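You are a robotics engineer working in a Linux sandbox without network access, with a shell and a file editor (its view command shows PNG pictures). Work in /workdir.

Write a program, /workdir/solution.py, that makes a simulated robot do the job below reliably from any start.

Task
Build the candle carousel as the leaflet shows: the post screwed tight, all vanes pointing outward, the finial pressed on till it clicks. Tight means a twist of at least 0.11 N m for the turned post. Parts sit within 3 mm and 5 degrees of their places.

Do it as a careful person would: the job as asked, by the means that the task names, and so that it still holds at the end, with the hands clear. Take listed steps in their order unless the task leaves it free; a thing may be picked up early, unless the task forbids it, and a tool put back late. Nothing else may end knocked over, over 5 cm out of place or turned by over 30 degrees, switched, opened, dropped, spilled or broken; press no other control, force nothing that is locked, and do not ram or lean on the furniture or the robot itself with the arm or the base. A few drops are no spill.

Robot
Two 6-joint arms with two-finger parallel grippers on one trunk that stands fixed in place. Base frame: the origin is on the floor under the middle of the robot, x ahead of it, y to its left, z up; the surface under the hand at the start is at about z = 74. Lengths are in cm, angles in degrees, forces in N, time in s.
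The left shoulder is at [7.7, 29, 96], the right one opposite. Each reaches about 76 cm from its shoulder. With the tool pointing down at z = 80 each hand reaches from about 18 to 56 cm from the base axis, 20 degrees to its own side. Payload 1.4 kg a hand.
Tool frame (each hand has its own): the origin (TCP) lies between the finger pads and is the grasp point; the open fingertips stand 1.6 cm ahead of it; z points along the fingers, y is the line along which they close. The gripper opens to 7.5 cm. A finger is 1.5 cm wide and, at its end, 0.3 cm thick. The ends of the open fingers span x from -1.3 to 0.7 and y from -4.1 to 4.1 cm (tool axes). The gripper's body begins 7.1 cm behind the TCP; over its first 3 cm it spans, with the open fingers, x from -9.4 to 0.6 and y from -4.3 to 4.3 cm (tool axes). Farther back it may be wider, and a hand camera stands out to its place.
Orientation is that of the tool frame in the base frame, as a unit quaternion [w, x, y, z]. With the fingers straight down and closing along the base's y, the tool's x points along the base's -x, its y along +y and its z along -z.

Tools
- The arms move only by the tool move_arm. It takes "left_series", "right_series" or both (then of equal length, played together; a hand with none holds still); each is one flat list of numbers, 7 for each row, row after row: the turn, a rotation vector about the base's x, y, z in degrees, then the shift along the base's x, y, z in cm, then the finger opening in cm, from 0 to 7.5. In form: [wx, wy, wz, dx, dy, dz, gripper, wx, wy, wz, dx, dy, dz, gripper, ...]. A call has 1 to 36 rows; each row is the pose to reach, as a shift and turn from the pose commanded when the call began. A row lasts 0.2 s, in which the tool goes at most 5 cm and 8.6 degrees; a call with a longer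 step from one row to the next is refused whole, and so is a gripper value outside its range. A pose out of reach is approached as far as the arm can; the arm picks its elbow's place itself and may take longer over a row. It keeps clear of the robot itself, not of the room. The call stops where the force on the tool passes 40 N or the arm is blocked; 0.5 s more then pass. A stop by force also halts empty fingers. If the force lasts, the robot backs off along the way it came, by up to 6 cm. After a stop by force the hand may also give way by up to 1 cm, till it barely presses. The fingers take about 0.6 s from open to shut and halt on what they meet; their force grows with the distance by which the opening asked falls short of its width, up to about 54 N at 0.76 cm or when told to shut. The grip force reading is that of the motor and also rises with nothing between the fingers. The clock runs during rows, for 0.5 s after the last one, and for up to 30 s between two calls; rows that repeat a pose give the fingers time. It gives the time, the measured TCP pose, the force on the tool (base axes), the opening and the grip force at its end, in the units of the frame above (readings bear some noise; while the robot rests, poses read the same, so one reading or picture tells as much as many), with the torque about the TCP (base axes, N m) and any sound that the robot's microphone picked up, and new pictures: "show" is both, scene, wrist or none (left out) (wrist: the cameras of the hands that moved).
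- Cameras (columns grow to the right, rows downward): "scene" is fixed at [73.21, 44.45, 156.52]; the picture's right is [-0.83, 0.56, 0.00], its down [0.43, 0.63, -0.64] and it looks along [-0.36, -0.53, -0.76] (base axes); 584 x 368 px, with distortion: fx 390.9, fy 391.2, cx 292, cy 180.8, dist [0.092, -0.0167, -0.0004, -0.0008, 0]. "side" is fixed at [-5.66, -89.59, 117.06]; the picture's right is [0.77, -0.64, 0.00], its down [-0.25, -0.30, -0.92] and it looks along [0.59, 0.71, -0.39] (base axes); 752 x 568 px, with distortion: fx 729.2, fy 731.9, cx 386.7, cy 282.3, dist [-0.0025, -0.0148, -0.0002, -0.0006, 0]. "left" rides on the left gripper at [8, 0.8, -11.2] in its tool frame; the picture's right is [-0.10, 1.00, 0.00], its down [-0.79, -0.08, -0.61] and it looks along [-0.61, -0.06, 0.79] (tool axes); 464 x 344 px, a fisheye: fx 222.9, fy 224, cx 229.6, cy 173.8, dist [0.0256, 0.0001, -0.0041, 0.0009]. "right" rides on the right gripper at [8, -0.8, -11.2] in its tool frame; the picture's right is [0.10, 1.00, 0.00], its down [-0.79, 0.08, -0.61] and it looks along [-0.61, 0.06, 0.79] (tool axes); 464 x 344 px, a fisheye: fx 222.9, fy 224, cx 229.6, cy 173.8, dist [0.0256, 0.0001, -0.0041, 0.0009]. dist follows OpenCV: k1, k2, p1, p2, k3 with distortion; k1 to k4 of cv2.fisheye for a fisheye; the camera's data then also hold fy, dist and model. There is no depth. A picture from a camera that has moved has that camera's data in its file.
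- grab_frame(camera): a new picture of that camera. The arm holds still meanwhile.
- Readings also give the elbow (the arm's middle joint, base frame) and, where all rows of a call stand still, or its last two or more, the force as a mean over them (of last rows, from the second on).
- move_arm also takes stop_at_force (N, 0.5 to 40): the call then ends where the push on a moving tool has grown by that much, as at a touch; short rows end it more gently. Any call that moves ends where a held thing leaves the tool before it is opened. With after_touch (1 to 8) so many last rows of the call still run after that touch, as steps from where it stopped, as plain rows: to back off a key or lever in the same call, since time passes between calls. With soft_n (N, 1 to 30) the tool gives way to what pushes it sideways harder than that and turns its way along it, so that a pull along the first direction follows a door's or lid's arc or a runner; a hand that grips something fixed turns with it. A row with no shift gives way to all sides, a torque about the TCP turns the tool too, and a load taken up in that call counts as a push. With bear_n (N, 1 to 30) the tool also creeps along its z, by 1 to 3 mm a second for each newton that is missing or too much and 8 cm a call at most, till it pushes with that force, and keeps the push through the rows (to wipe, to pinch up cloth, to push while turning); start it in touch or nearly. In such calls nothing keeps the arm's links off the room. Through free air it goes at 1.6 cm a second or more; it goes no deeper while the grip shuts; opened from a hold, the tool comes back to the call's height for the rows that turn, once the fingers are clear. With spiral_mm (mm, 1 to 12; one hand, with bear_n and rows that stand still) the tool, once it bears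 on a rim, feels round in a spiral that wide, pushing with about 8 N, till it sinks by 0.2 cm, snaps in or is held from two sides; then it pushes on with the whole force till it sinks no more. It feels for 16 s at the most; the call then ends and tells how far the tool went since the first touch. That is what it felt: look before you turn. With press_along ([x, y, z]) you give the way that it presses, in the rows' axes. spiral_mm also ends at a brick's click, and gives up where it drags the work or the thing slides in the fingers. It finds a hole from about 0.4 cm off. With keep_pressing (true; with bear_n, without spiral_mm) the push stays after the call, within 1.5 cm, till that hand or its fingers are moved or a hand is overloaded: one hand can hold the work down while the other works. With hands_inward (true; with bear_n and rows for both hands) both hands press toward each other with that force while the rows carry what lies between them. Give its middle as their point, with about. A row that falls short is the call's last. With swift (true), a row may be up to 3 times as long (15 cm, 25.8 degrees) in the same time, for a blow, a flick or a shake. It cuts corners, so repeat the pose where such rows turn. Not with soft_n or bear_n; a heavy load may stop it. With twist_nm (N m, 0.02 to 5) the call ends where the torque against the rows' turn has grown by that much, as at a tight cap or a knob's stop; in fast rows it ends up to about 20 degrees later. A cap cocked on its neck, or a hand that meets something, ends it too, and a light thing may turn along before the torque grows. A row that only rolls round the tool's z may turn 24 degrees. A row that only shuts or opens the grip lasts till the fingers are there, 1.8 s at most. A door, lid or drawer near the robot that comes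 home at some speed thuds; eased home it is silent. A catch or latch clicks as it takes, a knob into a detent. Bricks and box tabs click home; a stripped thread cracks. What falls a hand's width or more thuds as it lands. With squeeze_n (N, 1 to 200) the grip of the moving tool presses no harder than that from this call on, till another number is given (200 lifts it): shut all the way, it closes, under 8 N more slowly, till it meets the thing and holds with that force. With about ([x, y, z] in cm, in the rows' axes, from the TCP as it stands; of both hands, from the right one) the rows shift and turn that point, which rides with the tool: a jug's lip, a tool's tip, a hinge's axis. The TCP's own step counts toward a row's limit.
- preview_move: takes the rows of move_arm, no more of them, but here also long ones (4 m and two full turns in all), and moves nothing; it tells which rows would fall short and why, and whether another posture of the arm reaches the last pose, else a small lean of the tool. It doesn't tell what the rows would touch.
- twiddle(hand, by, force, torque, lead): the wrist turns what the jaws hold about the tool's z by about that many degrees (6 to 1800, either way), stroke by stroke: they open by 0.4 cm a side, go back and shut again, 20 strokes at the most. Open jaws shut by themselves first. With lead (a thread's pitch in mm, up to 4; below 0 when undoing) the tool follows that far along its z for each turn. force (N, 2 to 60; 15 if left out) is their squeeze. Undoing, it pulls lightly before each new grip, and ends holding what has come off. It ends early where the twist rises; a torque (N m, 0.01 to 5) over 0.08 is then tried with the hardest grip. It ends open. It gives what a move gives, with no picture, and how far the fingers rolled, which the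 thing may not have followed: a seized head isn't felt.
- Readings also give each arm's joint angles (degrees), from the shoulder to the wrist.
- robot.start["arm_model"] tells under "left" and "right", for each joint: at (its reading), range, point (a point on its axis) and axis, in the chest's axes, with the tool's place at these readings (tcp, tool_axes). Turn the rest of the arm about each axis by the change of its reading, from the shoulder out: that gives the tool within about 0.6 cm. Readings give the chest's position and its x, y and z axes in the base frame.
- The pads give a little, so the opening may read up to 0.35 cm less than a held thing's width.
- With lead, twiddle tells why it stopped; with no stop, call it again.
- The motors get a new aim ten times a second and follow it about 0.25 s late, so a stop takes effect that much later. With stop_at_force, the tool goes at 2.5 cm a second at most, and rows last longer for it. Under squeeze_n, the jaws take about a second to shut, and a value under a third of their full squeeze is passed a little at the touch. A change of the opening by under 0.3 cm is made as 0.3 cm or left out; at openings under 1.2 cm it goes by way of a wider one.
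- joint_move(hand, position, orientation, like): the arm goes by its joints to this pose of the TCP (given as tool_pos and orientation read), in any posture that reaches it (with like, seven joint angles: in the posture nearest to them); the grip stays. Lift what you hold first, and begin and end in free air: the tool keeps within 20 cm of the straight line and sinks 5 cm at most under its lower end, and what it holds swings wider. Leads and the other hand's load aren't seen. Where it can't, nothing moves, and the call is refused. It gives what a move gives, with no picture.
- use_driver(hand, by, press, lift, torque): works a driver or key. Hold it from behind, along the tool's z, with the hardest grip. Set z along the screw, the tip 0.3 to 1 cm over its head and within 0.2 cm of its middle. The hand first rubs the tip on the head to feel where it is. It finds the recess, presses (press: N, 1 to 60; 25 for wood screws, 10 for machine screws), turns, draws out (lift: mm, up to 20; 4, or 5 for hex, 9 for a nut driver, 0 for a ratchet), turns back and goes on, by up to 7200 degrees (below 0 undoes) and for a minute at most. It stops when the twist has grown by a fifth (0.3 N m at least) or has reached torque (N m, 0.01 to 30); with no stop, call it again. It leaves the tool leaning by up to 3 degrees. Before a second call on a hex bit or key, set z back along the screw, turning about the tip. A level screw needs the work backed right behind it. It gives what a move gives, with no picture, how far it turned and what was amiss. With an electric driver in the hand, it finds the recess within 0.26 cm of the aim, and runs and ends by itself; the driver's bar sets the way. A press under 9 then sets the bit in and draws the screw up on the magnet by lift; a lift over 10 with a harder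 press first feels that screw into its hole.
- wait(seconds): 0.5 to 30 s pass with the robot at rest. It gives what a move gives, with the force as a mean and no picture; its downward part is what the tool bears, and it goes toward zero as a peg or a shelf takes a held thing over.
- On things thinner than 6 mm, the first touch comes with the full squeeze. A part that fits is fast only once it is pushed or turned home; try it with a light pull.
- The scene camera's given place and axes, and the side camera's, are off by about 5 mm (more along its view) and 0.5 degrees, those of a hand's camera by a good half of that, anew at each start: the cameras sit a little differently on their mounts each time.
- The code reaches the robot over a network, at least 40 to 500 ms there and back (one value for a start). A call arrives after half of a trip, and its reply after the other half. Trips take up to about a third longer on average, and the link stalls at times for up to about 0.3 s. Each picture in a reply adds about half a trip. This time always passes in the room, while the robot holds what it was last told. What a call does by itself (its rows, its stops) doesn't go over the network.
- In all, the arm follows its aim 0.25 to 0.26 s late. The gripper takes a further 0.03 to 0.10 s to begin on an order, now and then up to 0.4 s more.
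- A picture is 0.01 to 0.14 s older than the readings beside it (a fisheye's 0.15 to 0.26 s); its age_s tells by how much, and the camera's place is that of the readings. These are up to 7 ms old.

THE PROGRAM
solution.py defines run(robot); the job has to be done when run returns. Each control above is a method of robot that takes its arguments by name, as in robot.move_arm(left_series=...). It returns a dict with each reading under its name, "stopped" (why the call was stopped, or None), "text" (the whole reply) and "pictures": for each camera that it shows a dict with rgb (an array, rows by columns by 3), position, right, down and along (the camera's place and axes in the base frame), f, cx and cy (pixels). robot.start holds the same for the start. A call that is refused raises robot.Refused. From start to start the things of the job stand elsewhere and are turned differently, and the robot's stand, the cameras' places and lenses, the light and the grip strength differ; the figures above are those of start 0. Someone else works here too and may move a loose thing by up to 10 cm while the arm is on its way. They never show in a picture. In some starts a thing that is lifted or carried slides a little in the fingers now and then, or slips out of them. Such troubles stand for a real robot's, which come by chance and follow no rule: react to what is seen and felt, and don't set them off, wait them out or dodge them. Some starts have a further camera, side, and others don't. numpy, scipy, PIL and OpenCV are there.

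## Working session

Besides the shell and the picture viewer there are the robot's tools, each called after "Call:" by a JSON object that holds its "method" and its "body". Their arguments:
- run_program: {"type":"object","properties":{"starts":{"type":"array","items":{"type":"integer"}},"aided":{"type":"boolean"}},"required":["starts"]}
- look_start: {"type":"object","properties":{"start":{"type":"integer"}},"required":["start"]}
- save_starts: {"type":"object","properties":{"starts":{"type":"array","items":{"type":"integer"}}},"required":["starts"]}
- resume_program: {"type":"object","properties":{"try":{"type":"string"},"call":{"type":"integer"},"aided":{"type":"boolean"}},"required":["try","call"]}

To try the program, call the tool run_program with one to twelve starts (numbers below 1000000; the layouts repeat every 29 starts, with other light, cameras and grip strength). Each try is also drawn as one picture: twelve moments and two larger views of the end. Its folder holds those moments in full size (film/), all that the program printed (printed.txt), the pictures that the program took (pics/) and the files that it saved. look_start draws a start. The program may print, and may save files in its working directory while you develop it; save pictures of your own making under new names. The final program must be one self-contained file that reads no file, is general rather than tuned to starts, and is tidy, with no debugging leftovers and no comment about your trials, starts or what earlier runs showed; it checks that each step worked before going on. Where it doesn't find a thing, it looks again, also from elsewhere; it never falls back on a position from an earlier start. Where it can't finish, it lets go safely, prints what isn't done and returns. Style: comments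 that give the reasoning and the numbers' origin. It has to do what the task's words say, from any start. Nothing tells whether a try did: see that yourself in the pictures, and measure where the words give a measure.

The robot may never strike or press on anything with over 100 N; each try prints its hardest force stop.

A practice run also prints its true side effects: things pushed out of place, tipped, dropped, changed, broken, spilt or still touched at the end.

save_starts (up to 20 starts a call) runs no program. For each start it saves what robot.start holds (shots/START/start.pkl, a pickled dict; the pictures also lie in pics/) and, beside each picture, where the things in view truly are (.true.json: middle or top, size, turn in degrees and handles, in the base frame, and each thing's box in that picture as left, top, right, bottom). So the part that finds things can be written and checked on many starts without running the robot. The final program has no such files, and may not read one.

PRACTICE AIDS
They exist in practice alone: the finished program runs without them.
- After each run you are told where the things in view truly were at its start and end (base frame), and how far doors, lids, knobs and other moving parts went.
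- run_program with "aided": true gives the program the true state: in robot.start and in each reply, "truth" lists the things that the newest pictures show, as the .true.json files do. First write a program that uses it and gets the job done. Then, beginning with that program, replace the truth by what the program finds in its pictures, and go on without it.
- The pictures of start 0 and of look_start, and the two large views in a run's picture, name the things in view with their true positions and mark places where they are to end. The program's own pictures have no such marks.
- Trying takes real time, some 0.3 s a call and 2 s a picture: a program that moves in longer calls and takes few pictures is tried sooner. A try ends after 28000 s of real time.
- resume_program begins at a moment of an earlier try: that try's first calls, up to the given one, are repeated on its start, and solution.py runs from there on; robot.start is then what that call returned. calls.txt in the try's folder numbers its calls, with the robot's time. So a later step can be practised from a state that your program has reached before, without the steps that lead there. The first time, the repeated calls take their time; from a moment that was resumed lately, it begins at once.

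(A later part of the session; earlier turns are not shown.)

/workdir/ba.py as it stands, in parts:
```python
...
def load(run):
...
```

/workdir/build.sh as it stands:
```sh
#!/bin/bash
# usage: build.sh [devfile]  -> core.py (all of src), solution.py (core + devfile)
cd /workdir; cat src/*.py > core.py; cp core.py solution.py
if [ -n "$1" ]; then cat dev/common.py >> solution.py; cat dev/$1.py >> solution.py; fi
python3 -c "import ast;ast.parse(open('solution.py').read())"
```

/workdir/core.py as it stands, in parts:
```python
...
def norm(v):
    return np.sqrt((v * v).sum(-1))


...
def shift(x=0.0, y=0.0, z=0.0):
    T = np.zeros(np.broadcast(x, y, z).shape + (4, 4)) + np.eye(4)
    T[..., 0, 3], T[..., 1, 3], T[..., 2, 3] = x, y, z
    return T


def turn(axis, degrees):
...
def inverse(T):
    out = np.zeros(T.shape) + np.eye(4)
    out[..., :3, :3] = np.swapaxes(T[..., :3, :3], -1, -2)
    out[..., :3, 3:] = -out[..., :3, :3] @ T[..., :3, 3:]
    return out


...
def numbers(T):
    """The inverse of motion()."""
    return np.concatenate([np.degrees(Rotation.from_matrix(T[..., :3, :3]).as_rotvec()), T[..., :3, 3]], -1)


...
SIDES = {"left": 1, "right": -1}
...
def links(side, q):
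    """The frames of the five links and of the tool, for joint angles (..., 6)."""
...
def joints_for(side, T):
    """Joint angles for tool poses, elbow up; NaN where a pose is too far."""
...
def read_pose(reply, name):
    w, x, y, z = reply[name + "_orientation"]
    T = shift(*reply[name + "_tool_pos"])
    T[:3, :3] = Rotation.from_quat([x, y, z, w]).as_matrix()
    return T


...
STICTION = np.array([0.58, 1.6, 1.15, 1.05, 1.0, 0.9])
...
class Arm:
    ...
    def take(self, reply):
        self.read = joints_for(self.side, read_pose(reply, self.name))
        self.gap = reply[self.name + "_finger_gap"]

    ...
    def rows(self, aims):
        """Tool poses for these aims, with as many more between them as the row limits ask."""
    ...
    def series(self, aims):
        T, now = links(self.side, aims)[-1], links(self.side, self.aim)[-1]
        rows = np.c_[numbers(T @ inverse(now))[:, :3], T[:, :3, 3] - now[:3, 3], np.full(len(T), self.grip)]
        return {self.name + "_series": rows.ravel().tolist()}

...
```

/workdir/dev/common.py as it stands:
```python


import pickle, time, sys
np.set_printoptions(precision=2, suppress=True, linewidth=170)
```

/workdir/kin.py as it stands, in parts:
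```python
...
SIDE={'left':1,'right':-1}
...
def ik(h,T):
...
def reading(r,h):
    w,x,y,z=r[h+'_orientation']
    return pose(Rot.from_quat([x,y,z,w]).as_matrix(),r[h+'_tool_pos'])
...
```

```bash
cd /workdir; cat > t12.py <<'E'
import pickle,numpy as np,sys
np.set_printoptions(precision=2,suppress=True,linewidth=200,floatmode='fixed',sign=' ')
L=pickle.load(open(sys.argv[1]+'/log.pkl','rb'))
for d in L[:48]:
    print('%-6s'%d['tag'],'want',d['goal']-d['r0'],'left',d['goal']-d['read'],'lead',d['aim']-d['read'],'%.2f'%np.linalg.norm(d['e'][3:]))
for t in('far','settle','corr0','corr1','corr2','down'): print(t,np.percentile([np.linalg.norm(d['e'][3:]) for d in L if d['tag']==t],[25,50,75,100]))
E
python3 t12.py runs/008_start0
```

```text
far    want [ -6.04  -2.77  26.17 -57.03  13.27 -10.98] left [ 0.16  0.26 -0.15 -0.35  0.05  0.33] lead [-0.42 -1.34  1.00 -1.40  1.05 -0.57] 0.24
settle want [ 0.16  0.26 -0.15 -0.35  0.05  0.33] left [-0.30 -0.44 -0.17  0.39 -0.24 -0.40] lead [ 0.28  1.16 -1.32 -1.01  0.81  0.50] 0.36
settle want [-0.30 -0.44 -0.17  0.39 -0.24 -0.40] left [ 0.06 -0.32  0.08  0.23 -0.09 -0.06] lead [-0.36 -1.66 -1.24  1.28 -1.09 -0.63] 0.17
settle want [ 0.06 -0.32  0.08  0.23 -0.09 -0.06] left [-0.22  0.05  0.09 -0.51  0.01  0.06] lead [ 0.06 -1.61  1.09  0.77 -1.07 -0.57] 0.20
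settle want [-0.22  0.05  0.09 -0.51  0.01  0.06] left [ 0.03 -0.13  0.06 -0.39  0.21 -0.12] lead [-0.32  1.03  1.15 -1.40 -0.88  0.38] 0.18
corr0  want [-0.30 -0.34 -0.02 -0.16  0.02 -0.40] left [-0.28  0.19 -0.17 -0.02 -0.04 -0.29] lead [-0.60 -1.42  1.00 -1.42 -0.94 -0.87] 0.22
corr1  want [-0.28  0.19 -0.17 -0.02 -0.04 -0.29] left [-0.08  0.11  0.03  0.15  0.07 -0.21] lead [-0.68  1.14 -1.22 -1.25 -1.00 -1.08] 0.17
corr2  want [-0.08  0.11  0.03  0.15  0.07 -0.21] left [ 0.06  0.14 -0.10 -0.25 -0.18  0.18] lead [-0.62  1.28  1.05  0.52  0.64 -0.89] 0.18
corr0  want [ 0.42  0.21  0.04 -0.38  0.03  0.49] left [ 0.18  0.09 -0.03 -0.01  0.08  0.37] lead [ 0.23  1.37  1.02 -1.42  0.72  0.75] 0.13
corr1  want [ 0.18  0.09 -0.03 -0.01  0.08  0.37] left [ 0.11  0.01 -0.03  0.14 -0.06 -0.24] lead [ 0.35  1.38 -1.25 -1.28  0.66  0.51] 0.09
corr2  want [ 0.11  0.01 -0.03  0.14 -0.06 -0.24] left [ 0.11 -0.14  0.10  0.02  0.33  0.34] lead [ 0.45  1.23 -1.15  0.55 -0.68 -0.55] 0.06
corr0  want [ 0.63  0.22 -0.28  0.16  0.62  0.78] left [ 0.16 -0.29 -0.03  0.06  0.33  0.36] lead [ 0.61  1.09 -1.18  0.61  0.99  0.87] 0.22
corr1  want [ 0.16 -0.29 -0.03  0.06  0.33  0.36] left [-0.14 -0.13 -0.03  0.14 -0.10 -0.26] lead [ 0.47 -1.55 -1.20  0.75  0.89  0.61] 0.12
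corr2  want [-0.14 -0.13 -0.03  0.14 -0.10 -0.26] left [ 0.47 -0.06 -0.07  0.18  0.08  0.07] lead [-0.15 -1.61 -1.27  0.93 -0.60 -0.49] 0.32
down   want [ 0.47  1.55  1.75 -3.25  0.08  0.07] left [ 0.00  0.39 -0.35  0.12 -0.26 -0.28] lead [ 0.48  1.48  0.67 -1.30  0.61  0.32] 0.15
settle want [ 0.00  0.39 -0.35  0.12 -0.26 -0.28] left [-0.00 -0.06 -0.34  0.12 -0.03 -0.18] lead [ 0.47  1.42 -1.61  1.05 -0.63 -0.66] 0.26
far    want [ -3.08  15.82 -43.70  48.43 -16.61 -30.11] left [-0.14  0.17  0.09  0.11 -0.16 -0.09] lead [-0.29  1.59 -1.52  1.16 -0.80 -0.76] 0.20
settle want [-0.14  0.17  0.09  0.11 -0.16 -0.09] left [-0.11  0.04 -0.45  0.09 -0.06  0.17] lead [-0.40  1.63  0.22  1.25 -0.86 -0.59] 0.24
settle want [-0.11  0.04 -0.45  0.09 -0.06  0.17] left [ 0.03 -0.36  0.83 -0.68  0.04  0.03] lead [-0.37  1.27 -0.69  0.57 -0.81  0.35] 0.14
settle want [ 0.03 -0.36  0.83 -0.68  0.04  0.03] left [-0.24 -0.10  0.64 -0.27 -0.03  0.05] lead [ 0.24 -1.71  0.86 -1.57  0.58  0.40] 0.32
settle want [-0.24 -0.10  0.64 -0.27 -0.03  0.05] left [ 0.06 -0.06 -0.00  0.68  0.09  0.08] lead [-0.30 -1.77  0.86 -0.89 -0.73  0.48] 0.29
corr0  want [ 0.01  0.29 -1.01  1.33  0.07  0.02] left [ 0.01  0.02 -0.60  0.48 -0.08  0.03] lead [-0.30  1.29 -1.29  1.05  0.50  0.51] 0.26
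corr1  want [ 0.01  0.02 -0.60  0.48 -0.08  0.03] left [ 0.04  0.08 -0.16  0.12  0.12 -0.08] lead [-0.27  1.36 -1.45  1.17 -0.60  0.43] 0.03
corr2  want [ 0.04  0.08 -0.16  0.12  0.12 -0.08] left [-0.17 -0.02  0.03 -0.10 -0.10  0.10] lead [ 0.06  1.26 -1.42  1.06  0.40 -0.49] 0.10
corr0  want [-0.19 -0.31  0.16  0.05 -0.10  0.08] left [ 0.02 -0.15  0.04 -0.20  0.04 -0.09] lead [-0.29 -1.92  0.90  0.86 -0.56  0.34] 0.12
corr1  want [ 0.02 -0.15  0.04 -0.20  0.04 -0.09] left [ 0.05 -0.07 -0.09 -0.05 -0.08 -0.05] lead [-0.26 -1.99  0.81 -0.95  0.32 -0.54] 0.12
corr2  want [ 0.05 -0.07 -0.09 -0.05 -0.08 -0.05] left [-0.11 -0.07  1.10 -0.17  0.03 -0.06] lead [-0.05 -2.06 -0.32 -1.12 -0.53 -0.60] 0.62
corr0  want [ 0.02  0.08  1.19 -0.42  0.06  0.07] left [-0.12 -0.09  0.23  0.23 -0.16 -0.07] lead [-0.16  1.17  1.04 -0.89  0.17  0.27] 0.21
corr1  want [-0.12 -0.09  0.23  0.23 -0.16 -0.07] left [ 0.12  0.18 -0.37  0.34  0.03  0.15] lead [-0.17 -1.88  0.67  1.20 -0.50 -0.45] 0.10
corr2  want [ 0.12  0.18 -0.37  0.34  0.03  0.15] left [ 0.12 -0.03 -0.19 -0.34 -0.02  0.03] lead [-0.04  1.14 -0.51  0.86  0.14  0.30] 0.27
down   want [ 0.12  0.22  2.85 -3.63 -0.02  0.03] left [-0.05  0.12  0.05 -0.13  0.02  0.09] lead [-0.10  1.26  0.72 -1.02 -0.48  0.39] 0.11
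settle want [-0.05  0.12  0.05 -0.13  0.02  0.09] left [ 0.09 -0.07  0.13 -0.15  0.03 -0.02] lead [-0.08  1.19  0.84 -1.17 -0.46  0.37] 0.06
far    want [-7.55  1.33 -2.52  8.37  1.49  1.27] left [-0.29  0.48 -0.93  0.28  0.96  0.37] lead [-0.37  1.67 -1.44  1.14  1.11  0.74] 0.53
settle want [-0.29  0.48 -0.93  0.28  0.96  0.37] left [-0.22 -0.28  0.41 -0.37 -0.32 -0.20] lead [-0.59  1.39 -1.03  0.77  0.78  0.54] 0.08
settle want [-0.22 -0.28  0.41 -0.37 -0.32 -0.20] left [ 0.34 -0.15  0.46 -0.31 -0.07 -0.12] lead [-0.25 -2.03  1.30 -1.48 -0.55 -0.57] 0.27
settle want [ 0.34 -0.15  0.46 -0.31 -0.07 -0.12] left [ 0.08  0.19 -0.67  0.82 -0.10 -0.03] lead [-0.02 -1.84  0.63 -0.66 -0.65 -0.60] 0.20
settle want [ 0.08  0.19 -0.67  0.82 -0.10 -0.03] left [ 0.04  0.03 -0.15  0.24  0.03  0.05] lead [ 0.02  1.42 -1.17  1.01 -0.62 -0.55] 0.07
corr0  want [-0.03  0.19 -0.52  0.46  0.02 -0.02] left [ 0.25 -0.09  0.07 -0.10 -0.17  0.15] lead [ 0.01  1.33 -1.10  0.91  0.61 -0.40] 0.24
corr1  want [ 0.25 -0.09  0.07 -0.10 -0.17  0.15] left [-0.01 -0.16  0.35 -0.30 -0.08 -0.11] lead [ 0.01 -2.00  0.98 -0.95 -0.70  0.42] 0.05
corr2  want [-0.01 -0.16  0.35 -0.30 -0.08 -0.11] left [ 0.02 -0.06  0.12 -0.17  0.04  0.03] lead [ 0.05 -2.06  1.10 -1.12 -0.66 -0.37] 0.03
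corr0  want [ 0.08 -0.30  0.23 -0.04  0.05  0.09] left [ 0.12  0.41 -0.82  0.52 -0.20 -0.09] lead [ 0.13 -1.65  0.28 -0.60  0.41  0.33] 0.20
corr1  want [ 0.12  0.41 -0.82  0.52 -0.20 -0.09] left [-0.07 -0.04 -0.25  0.07 -0.07  0.05] lead [ 0.06  1.28 -1.35  0.98 -0.74 -0.32] 0.16
corr2  want [-0.07 -0.04 -0.25  0.07 -0.07  0.05] left [-0.03  0.19 -0.21  0.03  0.02 -0.14] lead [-0.02 -1.45 -1.56  1.01 -0.71  0.19] 0.09
corr0  want [ 0.14  0.81 -1.70  0.89  0.04  0.03] left [ 0.10  0.61 -1.00  0.62 -0.21 -0.00] lead [ 0.16  1.89 -2.56  1.63  0.20  0.19] 0.20
corr1  want [ 0.10  0.61 -1.00  0.62 -0.21 -0.00] left [ 0.04  0.16  0.32 -0.14 -0.10  0.04] lead [ 0.20  2.05 -2.24  1.49 -0.81  0.23] 0.27
corr2  want [ 0.04  0.16  0.32 -0.14 -0.10  0.04] left [ 0.04  0.05 -0.55  0.17  0.05  0.05] lead [ 0.24  2.10 -0.27 -0.43 -0.76  0.24] 0.26
down   want [ 0.04  0.35  2.40 -3.08  0.05  0.05] left [ 0.10 -0.64  1.07 -0.65 -0.07 -0.01] lead [ 0.32  1.46  0.80 -1.08  0.13  0.21] 0.19
settle want [ 0.10 -0.64  1.07 -0.65 -0.07 -0.01] left [ 0.06 -0.35 -0.28  0.29  0.05 -0.05] lead [ 0.37 -1.80  0.52 -0.79 -0.71  0.17] 0.35
far [ 0.21  0.26  0.42  0.72]
settle [ 0.11  0.19  0.24  0.48]
corr0 [ 0.17  0.21  0.25  0.42]
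corr1 [ 0.09  0.14  0.23  0.36]
corr2 [ 0.08  0.15  0.27  0.62]
down [ 0.14  0.19  0.22  0.30]
```

```bash
cd /workdir; cat > t9.py <<'E'
from kin import *
import pickle
np.set_printoptions(precision=2,suppress=True,linewidth=200,floatmode='fixed',sign=' ')
L=pickle.load(open(f'runs/006_start0/log.pkl','rb'))
for i,(c,r) in enumerate(L):
    o=[]
    for h in SIDE:
        qc=ik(h,c[h]); q=ik(h,reading(r,h)); q0=ik(h,L[0][0][h]); o+=[q-q0]
    print(i,'%5.1f %5.2f'%(r['time'],(qc-q0)[0]),o[0]*[1,1,-1,1,1,1],o[1]*[1,1,-1,1,1,1])
E
python3 t9.py; head -30 runs/008_start0/calls.txt
```

```text
0   2.7  0.00 [ 0.30 -1.69 -1.55 -0.02  0.97  1.21] [ 0.26 -1.89 -1.96  2.10 -1.09  0.60]
1   3.6 -0.00 [ 0.28 -1.49 -1.09  0.24  0.97  0.85] [ 0.28 -1.95 -2.03  0.91 -0.85  0.48]
2   4.5 -0.00 [ 0.29 -1.58 -1.22  0.09  0.99  0.86] [ 0.26 -1.92 -1.96  0.95 -0.86  0.46]
3   5.4 -0.00 [ 0.29 -1.56 -1.18  0.10  0.99  0.86] [ 0.26 -1.91 -1.92  0.98 -0.86  0.46]
4   6.3  0.25 [ 0.30 -1.21 -0.72  0.09  0.90  0.75] [ 0.28 -1.83 -2.01  0.84 -0.74  0.45]
5   7.2  0.50 [ 0.43 -0.82 -0.16  0.26  0.90  0.77] [ 0.43 -0.95 -0.60  0.95 -0.36  0.45]
6   8.1  0.75 [ 0.61 -0.65 -0.32  0.08  1.10  0.83] [ 0.59 -0.57 -0.53  0.95 -0.10  0.56]
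7   9.1  1.00 [ 0.64 -0.56 -0.14  0.18  1.10  0.87] [ 0.62 -0.39 -0.22  0.99  0.16  0.51]
8  10.0  1.25 [ 0.68 -0.04  0.49  0.65  1.15  0.91] [ 0.69 -0.32 -0.15  1.02  0.34  0.65]
9  11.0  1.50 [ 0.79  0.09  0.69  0.94  1.10  0.90] [ 1.04  0.39  0.77  1.07  0.58  0.56]
10  11.9  1.75 [ 1.27  0.39  1.01  1.32  1.14  1.05] [ 1.24  0.35  0.78  1.14  0.69  0.73]
11  13.0  2.00 [ 1.28  0.42  1.06  1.34  1.14  1.06] [ 1.61  0.49  0.97  1.27  1.06  1.23]
12  13.9  2.25 [ 1.90  0.94  1.32  1.51  1.40  1.46] [ 1.87  0.73  0.96  1.32  1.40  1.53]
13  14.8  2.50 [ 1.90  0.97  1.39  1.55  1.39  1.80] [ 1.99  0.86  1.03  1.31  1.61  1.72]
14  15.8  2.75 [ 2.20  1.38  1.74  1.91  1.65  1.99] [ 2.26  1.36  1.35  1.46  1.88  1.82]
15  16.7  3.00 [ 2.60  1.50  1.98  2.12  1.97  2.17] [ 2.44  1.45  1.55  1.75  2.15  2.29]
16  17.6  3.25 [ 2.75  1.94  2.45  2.46  2.24  2.78] [ 2.87  1.96  2.24  2.53  2.56  2.54]
17  18.5  3.50 [ 2.87  1.99  2.56  2.63  2.21  2.91] [ 2.97  1.94  2.17  2.50  2.65  2.74]
18  19.4  3.25 [ 2.88  1.97  2.52  2.62  2.21  2.92] [ 3.00  2.06  2.09  2.33  2.74  2.62]
19  20.3  3.00 [ 2.88  1.95  2.51  2.52  2.24  2.92] [ 2.85  1.99  2.08  2.34  2.58  2.64]
20  21.2  2.75 [ 2.82  1.97  2.55  2.53  2.24  2.86] [ 2.79  2.02  2.18  2.44  2.69  2.66]
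21  22.2  2.50 [ 2.65  1.91  2.48  2.38  2.16  2.91] [ 2.74  2.01  2.19  2.44  2.66  2.62]
22  23.1  2.25 [ 2.57  2.00  2.63  2.55  2.13  2.84] [ 2.65  2.06  2.19  2.40  2.65  2.66]
23  24.0  2.00 [ 2.53  1.97  2.39  2.46  2.11  2.80] [ 2.63  2.05  2.17  2.39  2.64  2.64]
24  24.9  1.75 [ 2.15  1.93  2.30  2.37  2.01  2.65] [ 2.21  2.00  2.16  2.37  2.45  2.39]
25  25.8  1.50 [ 2.02  1.92  2.28  2.36  2.01  2.40] [ 2.09  1.90  1.98  2.27  2.36  2.17]
26  26.7  1.25 [ 1.77  1.88  2.13  2.34  2.00  1.92] [ 1.68  2.02  2.19  2.43  2.11  1.84]
27  27.6  1.00 [ 1.55  1.97  1.52  1.97  1.94  1.71] [ 1.58  1.98  1.92  2.05  2.09  1.73]
28  28.6  0.75 [ 1.30  2.01  1.62  1.88  1.86  1.45] [ 1.38  2.00  1.93  2.01  1.98  1.56]
29  29.5  0.50 [ 0.96  1.93  1.54  1.69  1.56  1.22] [ 1.09  1.95  1.31  1.64  1.70  1.48]
30  30.4  0.25 [ 0.78  1.97  1.26  1.46  1.43  1.15] [ 0.74  1.97  1.36  1.45  1.27  1.01]
31  31.3 -0.00 [ 0.51  1.77  0.62  0.92  0.99  0.64] [ 0.54  2.00  1.43  1.44  1.09  0.61]
32  32.2 -0.25 [ 0.28  1.77  0.53  0.80  0.88  0.53] [ 0.16  1.86  0.75  0.83  0.71  0.45]
33  33.1 -0.50 [-0.18  1.35 -0.04  0.31  0.38  0.17] [-0.06  1.86  0.79  0.82  0.49  0.29]
34  34.1 -0.75 [-0.28  1.22 -0.32  0.00  0.18 -0.16] [-0.35  1.49  0.70  0.53  0.11 -0.29]
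35  35.1 -1.00 [-0.43  0.67 -0.89 -0.24  0.22  0.03] [-0.60  1.24  0.51  0.64 -0.26 -0.43]
36  36.1 -1.25 [-0.74  0.09 -1.51 -0.81 -0.14 -0.63] [-0.66  0.92 -0.06  0.01 -0.33 -0.49]
37  37.0 -1.50 [-0.94  0.14 -1.42 -0.79 -0.25 -0.60] [-0.97  0.90  0.02  0.08 -0.47 -0.65]
38  37.9 -1.75 [-1.43 -0.08 -1.52 -0.89 -0.90 -0.97] [-1.41  0.49 -0.37 -0.35 -0.96 -1.33]
39  38.8 -2.00 [-1.51 -0.12 -1.54 -0.89 -1.02 -1.06] [-1.43  0.23 -0.77 -0.63 -1.06 -1.32]
40  39.7 -1.90 [-1.55 -0.10 -1.55 -0.92 -1.02 -1.10] [-1.42  0.12 -0.91 -0.91 -1.01 -1.34]
41  40.6 -1.80 [-1.56 -0.08 -1.49 -0.89 -1.02 -1.10] [-1.40  0.10 -0.94 -0.92 -1.00 -1.33]
42  41.5 -1.70 [-1.51 -0.09 -1.51 -0.90 -1.02 -1.06] [-1.45  0.08 -0.97 -0.96 -1.14 -1.34]
43  42.5 -1.60 [-1.51 -0.09 -1.50 -0.87 -1.02 -1.06] [-1.39  0.09 -0.97 -0.93 -1.00 -1.32]
44  43.4 -1.50 [-1.44 -0.19 -1.67 -1.07 -1.00 -1.10] [-1.32  0.14 -0.90 -0.91 -0.96 -1.26]
45  44.3 -1.40 [-1.44 -0.19 -1.66 -1.05 -1.00 -1.10] [-1.22  0.11 -0.95 -0.93 -0.94 -1.29]
46  45.2 -1.30 [-1.37 -0.12 -1.52 -0.98 -1.00 -1.14] [-1.20  0.11 -0.95 -0.95 -1.07 -1.35]
47  46.1 -1.20 [-1.31 -0.15 -1.57 -1.01 -1.00 -1.09] [-1.20  0.11 -0.94 -0.93 -1.07 -1.35]
48  47.0 -1.10 [-1.26 -0.08 -1.40 -0.80 -1.02 -1.04] [-1.17  0.07 -0.99 -0.95 -1.05 -1.33]
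49  48.0 -1.00 [-1.26 -0.18 -1.52 -0.93 -1.00 -1.03] [-1.15  0.08 -0.96 -0.92 -1.04 -1.30]
50  48.9 -0.90 [-1.26 -0.15 -1.48 -0.91 -1.00 -1.03] [-1.15  0.08 -0.96 -0.92 -1.04 -1.30]
51  49.8 -0.80 [-1.17 -0.17 -1.49 -0.88 -0.89 -1.06] [-1.11  0.07 -0.92 -0.87 -1.02 -1.27]
52  50.7 -0.70 [-1.18 -0.15 -1.45 -0.87 -0.89 -1.06] [-1.11  0.07 -0.92 -0.87 -1.02 -1.27]
53  51.6 -0.60 [-1.16 -0.15 -1.42 -0.85 -0.89 -1.05] [-1.09  0.10 -0.87 -0.85 -1.00 -1.25]
54  52.5 -0.50 [-1.18 -0.11 -1.35 -0.82 -1.00 -1.07] [-1.07  0.02 -1.02 -1.03 -1.01 -1.36]
55  53.4 -0.40 [-1.08 -0.10 -1.38 -0.74 -0.91 -1.09] [-0.85  0.04 -0.94 -0.96 -0.96 -1.04]
56  54.3 -0.30 [-0.70 -0.13 -1.34 -0.77 -0.78 -0.94] [-0.74  0.06 -0.88 -0.89 -0.76 -0.86]
57  55.3 -0.20 [-0.68 -0.09 -1.29 -0.75 -0.78 -0.80] [-0.66  0.08 -0.83 -0.87 -0.85 -0.88]
58  56.2 -0.10 [-0.66 -0.19 -1.40 -0.88 -0.76 -0.78] [-0.58  0.10 -0.77 -0.83 -0.81 -0.81]
59  57.1 -0.00 [-0.59 -0.06 -0.99 -0.71 -0.74 -0.82] [-0.49  0.11 -0.75 -0.81 -0.76 -0.74]
60  58.0  0.10 [-0.53  0.05 -0.72 -0.55 -0.74 -0.88] [-0.47  0.04 -0.89 -0.98 -0.73 -0.73]
61  58.9  0.20 [-0.38 -0.01 -0.79 -0.56 -0.74 -0.72] [-0.39  0.07 -0.51 -0.31 -0.78 -0.73]
62  59.8  0.30 [-0.28 -0.00 -0.73 -0.49 -0.63 -0.39] [-0.14  0.03 -0.62 -0.35 -0.64 -0.52]
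63  60.7  0.40 [-0.26 -0.03 -0.65 -0.49 -0.60 -0.26] [-0.13  0.05 -0.56 -0.31 -0.60 -0.40]
64  61.6  0.50 [-0.26 -0.13 -0.79 -0.65 -0.58 -0.26] [-0.12  0.07 -0.51 -0.28 -0.63 -0.51]
65  62.6  0.60 [ 0.01 -0.03 -0.38 -0.17 -0.27 -0.21] [ 0.03  0.13 -0.43 -0.24 -0.55 -0.38]
66  63.5  0.70 [ 0.01 -0.03 -0.38 -0.17 -0.27 -0.21] [ 0.15  0.14 -0.33 -0.20 -0.19  0.22]
67  64.4  0.80 [ 0.06 -0.11 -0.48 -0.30 -0.25 -0.17] [ 0.24  0.14 -0.28 -0.14 -0.14  0.30]
68  65.3  0.90 [ 0.10 -0.05 -0.36 -0.24 -0.25 -0.02] [ 0.30  0.16 -0.23 -0.10 -0.11  0.35]
69  66.2  1.00 [ 0.37 -0.01  0.24  0.23 -0.11  0.14] [ 0.60  0.15  0.02  0.24  0.31  0.29]
70  67.2  1.00 [ 0.43  0.07  0.67  0.80 -0.16  0.09] [ 0.60  0.17  0.07  0.27  0.31  0.29]
71  68.1  1.00 [ 0.44  0.10  0.72  0.82 -0.16  0.10] [ 0.61  0.17  0.09  0.29  0.32  0.30]
72  69.0 -1.00 [-0.80 -0.17  0.13  0.11 -0.43 -0.34] [-0.43  0.09  0.01  0.14  0.15 -0.10]
73  69.9 -1.00 [-0.88 -0.13  0.13  0.08 -0.32 -0.42] [-0.58  0.11  0.06  0.24 -0.10 -0.29]
74  70.8  1.00 [ 0.49 -0.03  0.23  0.28  0.11  0.03] [ 0.61  0.13  0.00  0.24  0.29  0.19]
75  71.7  1.00 [ 0.65  0.02  0.28  0.31  0.22  0.19] [ 0.65  0.18  0.09  0.24  0.17  0.14]
76  72.6 -0.00 [ 0.33 -0.06  0.20  0.17  0.13  0.21] [ 0.34  0.21  0.15  0.28  0.17  0.07]
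77  73.5 -0.00 [ 0.33 -0.06  0.20  0.17  0.13  0.21] [ 0.33  0.12 -0.02  0.10  0.19  0.05]
78  74.4  1.00 [ 0.64  0.02  0.23  0.26  0.22  0.29] [ 0.64  0.12  0.02  0.13  0.19  0.12]
79  75.4  1.00 [ 0.65  0.03  0.22  0.24  0.22  0.31] [ 0.66  0.15  0.07  0.15  0.20  0.14]
1 2.9 s move_arm
2 4.0 s move_arm
3 5.1 s move_arm
4 6.2 s move_arm
5 7.3 s move_arm
6 8.4 s move_arm
7 9.5 s move_arm
8 10.7 s move_arm
9 11.8 s move_arm
10 12.9 s move_arm
11 14.0 s move_arm
12 15.1 s move_arm
13 16.2 s move_arm
14 17.3 s move_arm
15 19.2 s move_arm
16 20.4 s move_arm
17 23.3 s move_arm
18 24.4 s move_arm
19 25.5 s move_arm
20 26.6 s move_arm
21 27.7 s move_arm
22 28.9 s move_arm
23 30.0 s move_arm
24 31.1 s move_arm
25 32.2 s move_arm
26 33.3 s move_arm
27 34.4 s move_arm
28 35.5 s move_arm
29 36.6 s move_arm
30 37.8 s move_arm
```

```bash
cd /workdir; cat > dev/servo.py <<'E'
def run(robot):
    log=[]; A=[Arm(n,robot.start) for n in SIDES]
    def go(paths,tag,goal):
        ser={}; aims=[a.rows(p) for a,p in zip(A,paths)]; n=max(map(len,aims))
        aims=[np.vstack([p]+[p[-1]]*(n-len(p))) for p in aims]
        for a,p in zip(A,aims): ser.update(a.series(p)); a.aim=p[-1]
        r=robot.move_arm(**ser)
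        for a in A: a.take(r)
        log.append(dict(tag=tag,goal=[g.copy() for g in goal],aim=[a.aim.copy() for a in A],r={k:v for k,v in r.items() if k not in('truth','pictures','text')}))
    G=[joints_for(1,shift(40,12,90)@turn(Z,-25)@turn(Y,165)),joints_for(-1,shift(45,-8,85)@turn(Z,50)@turn(Y,150))]
    u=np.linspace(0,1,11)[1:,None]
    go([a.aim+u*(g-a.aim) for a,g in zip(A,G)],'far',G)
    s=np.array([1,1,1,-1,1,1.])
    for tag,back,n,relax in(('b1n1',1,1,0),('b1n3',1,3,0),('b1n8',1,8,0),('b.5n2',.5,2,0),('b1n3r',1,3,1),('b2n4',2,4,0)):
        for rep in range(5):
            G2=[g+0.12*(rep%3-1)*(rep>1) for g in G]
            P=[]
            for g in G2:
                p=[g-s*(back+STICTION)]*2+[g-s*back+s*STICTION*.7]+[g+s*STICTION-s*back*(1-k/n) for k in range(1,n+1)]+[g+s*STICTION]*2+[g+s*STICTION*.3]*relax
                P.append(np.array(p))
            go(P,tag,G2)
        go([a.aim[None] for a in A],'wait',G2)
    for tag,amps in(('dith',[1.8,1.6,1.4,1.3,1.2,1.1,1.0,.9,.8,.7,.5,0]),('dith2',np.r_[np.linspace(2.4,.9,20),0])):
        for rep in range(5):
            G2=[g+0.12*(rep%3-1)*(rep>1) for g in G]
            go([np.array([g+s*STICTION*m*(-1)**k for k,m in enumerate(amps)]) for g in G2],tag,G2)
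    for j in (4,3,0):
        e=np.eye(6)[j]; base=[a.aim.copy() for a in A]
        for k in range(14): go([(b+e*STICTION[j]*(.5+k*.1))[None] for b in base],'j%d'%j,[b+e*STICTION[j]*(-.5+k*.1) for b in base])
        go([a.read[None] for a in A],'relax',G)
    pickle.dump(log,open('log.pkl','wb'))
E
./build.sh servo; cat > t12.py <<'E'
import pickle,numpy as np,sys
from core import *
np.set_printoptions(precision=2,suppress=True,linewidth=200,floatmode='fixed',sign=' ')
L=pickle.load(open(sys.argv[1]+'/log.pkl','rb'))
def fuse(r,h):
    s=SIDES[h]; T=read_pose(r,h); ja=np.delete(r[h+'_joint angles'],2); q=joints_for(s,T)
    def res(q):
        F=links(s,q); return np.concatenate([(F[5][...,:3,3]-T[:3,3])/.004,numbers(F[5]@inverse(T))[...,:3]/.04,(q-ja)/.03],-1)
    R=res(q+np.vstack([np.zeros(6),np.eye(6)*1e-3])); J=(R[1:]-R[0]).T/1e-3; d=np.linalg.lstsq(J,-R[0],rcond=None)[0]
    return q+d,np.linalg.norm(res(q+d))
for d in L:
    o=[]
    for i,h in enumerate(SIDES):
        q,c=fuse(d['r'],h); o+=[q-d['goal'][i],10*(read_pose(d['r'],h)[:3,3]-links(SIDES[h],d['goal'][i])[5][:3,3]),'%.0f'%c]
    print('%-6s'%d['tag'],*o)
E
```

```text
(no output)
```

Call:
{"method": "run_program", "body": {"starts": [0], "aided": true}}

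```text
start 0: the program ran to its end; ended at 183 s after 92 calls; force stops 0; side effects: none; picture: runs/009_start0/film.png
truly, at the start (base frame, cm): round carousel base middle [52.4, -12.8, 75.5], turned -4.0 degrees; brass candle socket middle [62.7, 5.5, 75.6], turned 167.0 degrees; small red taper middle [45.4, 28.8, 78.0], turned -90.0 degrees; brass candle socket middle [30.1, -2.5, 75.6], turned 57.0 degrees; small red taper middle [45.4, 21.6, 78.0], turned -90.0 degrees; brass candle socket middle [40.7, 13.4, 75.6], turned -101.0 degrees; small red taper middle [45.4, 14.4, 78.0], turned -90.0 degrees; brass candle socket middle [30.1, -10.2, 75.6], turned 79.0 degrees; small red taper middle [45.4, 7.2, 78.0], turned -90.0 degrees; vane hub middle [53.3, -29.1, 76.4], turned -92.0 degrees; wooden vane middle [34.6, -17.0, 75.3], turned 81.0 degrees; wooden vane middle [33.6, -53.1, 75.8], turned -33.0 degrees; wooden vane middle [45.7, -45.8, 75.3], turned 100.0 degrees; wooden vane middle [29.6, -32.0, 75.3], turned -76.0 degrees; wooden vane middle [58.4, -42.2, 75.3], turned -62.0 degrees; wooden vane middle [54.3, -58.1, 75.3], turned 164.0 degrees
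truly, at the end (base frame, cm): round carousel base middle [52.4, -12.8, 75.5], turned -4.0 degrees; brass candle socket middle [62.7, 5.5, 75.6], turned 167.0 degrees; small red taper middle [45.4, 28.8, 78.0], turned -90.0 degrees; brass candle socket middle [30.1, -2.5, 75.6], turned 57.0 degrees; small red taper middle [45.4, 21.6, 78.0], turned -90.0 degrees; brass candle socket middle [40.7, 13.4, 75.6], turned -101.0 degrees; small red taper middle [45.4, 14.4, 78.0], turned -90.0 degrees; brass candle socket middle [30.1, -10.2, 75.6], turned 79.0 degrees; small red taper middle [45.4, 7.2, 78.0], turned -90.0 degrees; vane hub middle [53.3, -29.1, 76.4], turned -92.0 degrees; wooden vane middle [34.6, -17.0, 75.3], turned 81.0 degrees; wooden vane middle [33.6, -53.1, 75.8], turned -33.0 degrees; wooden vane middle [45.7, -45.8, 75.3], turned 100.0 degrees; wooden vane middle [29.6, -32.0, 75.3], turned -76.0 degrees; wooden vane middle [58.4, -42.2, 75.3], turned -62.0 degrees; wooden vane middle [54.3, -58.1, 75.3], turned 164.0 degrees
```

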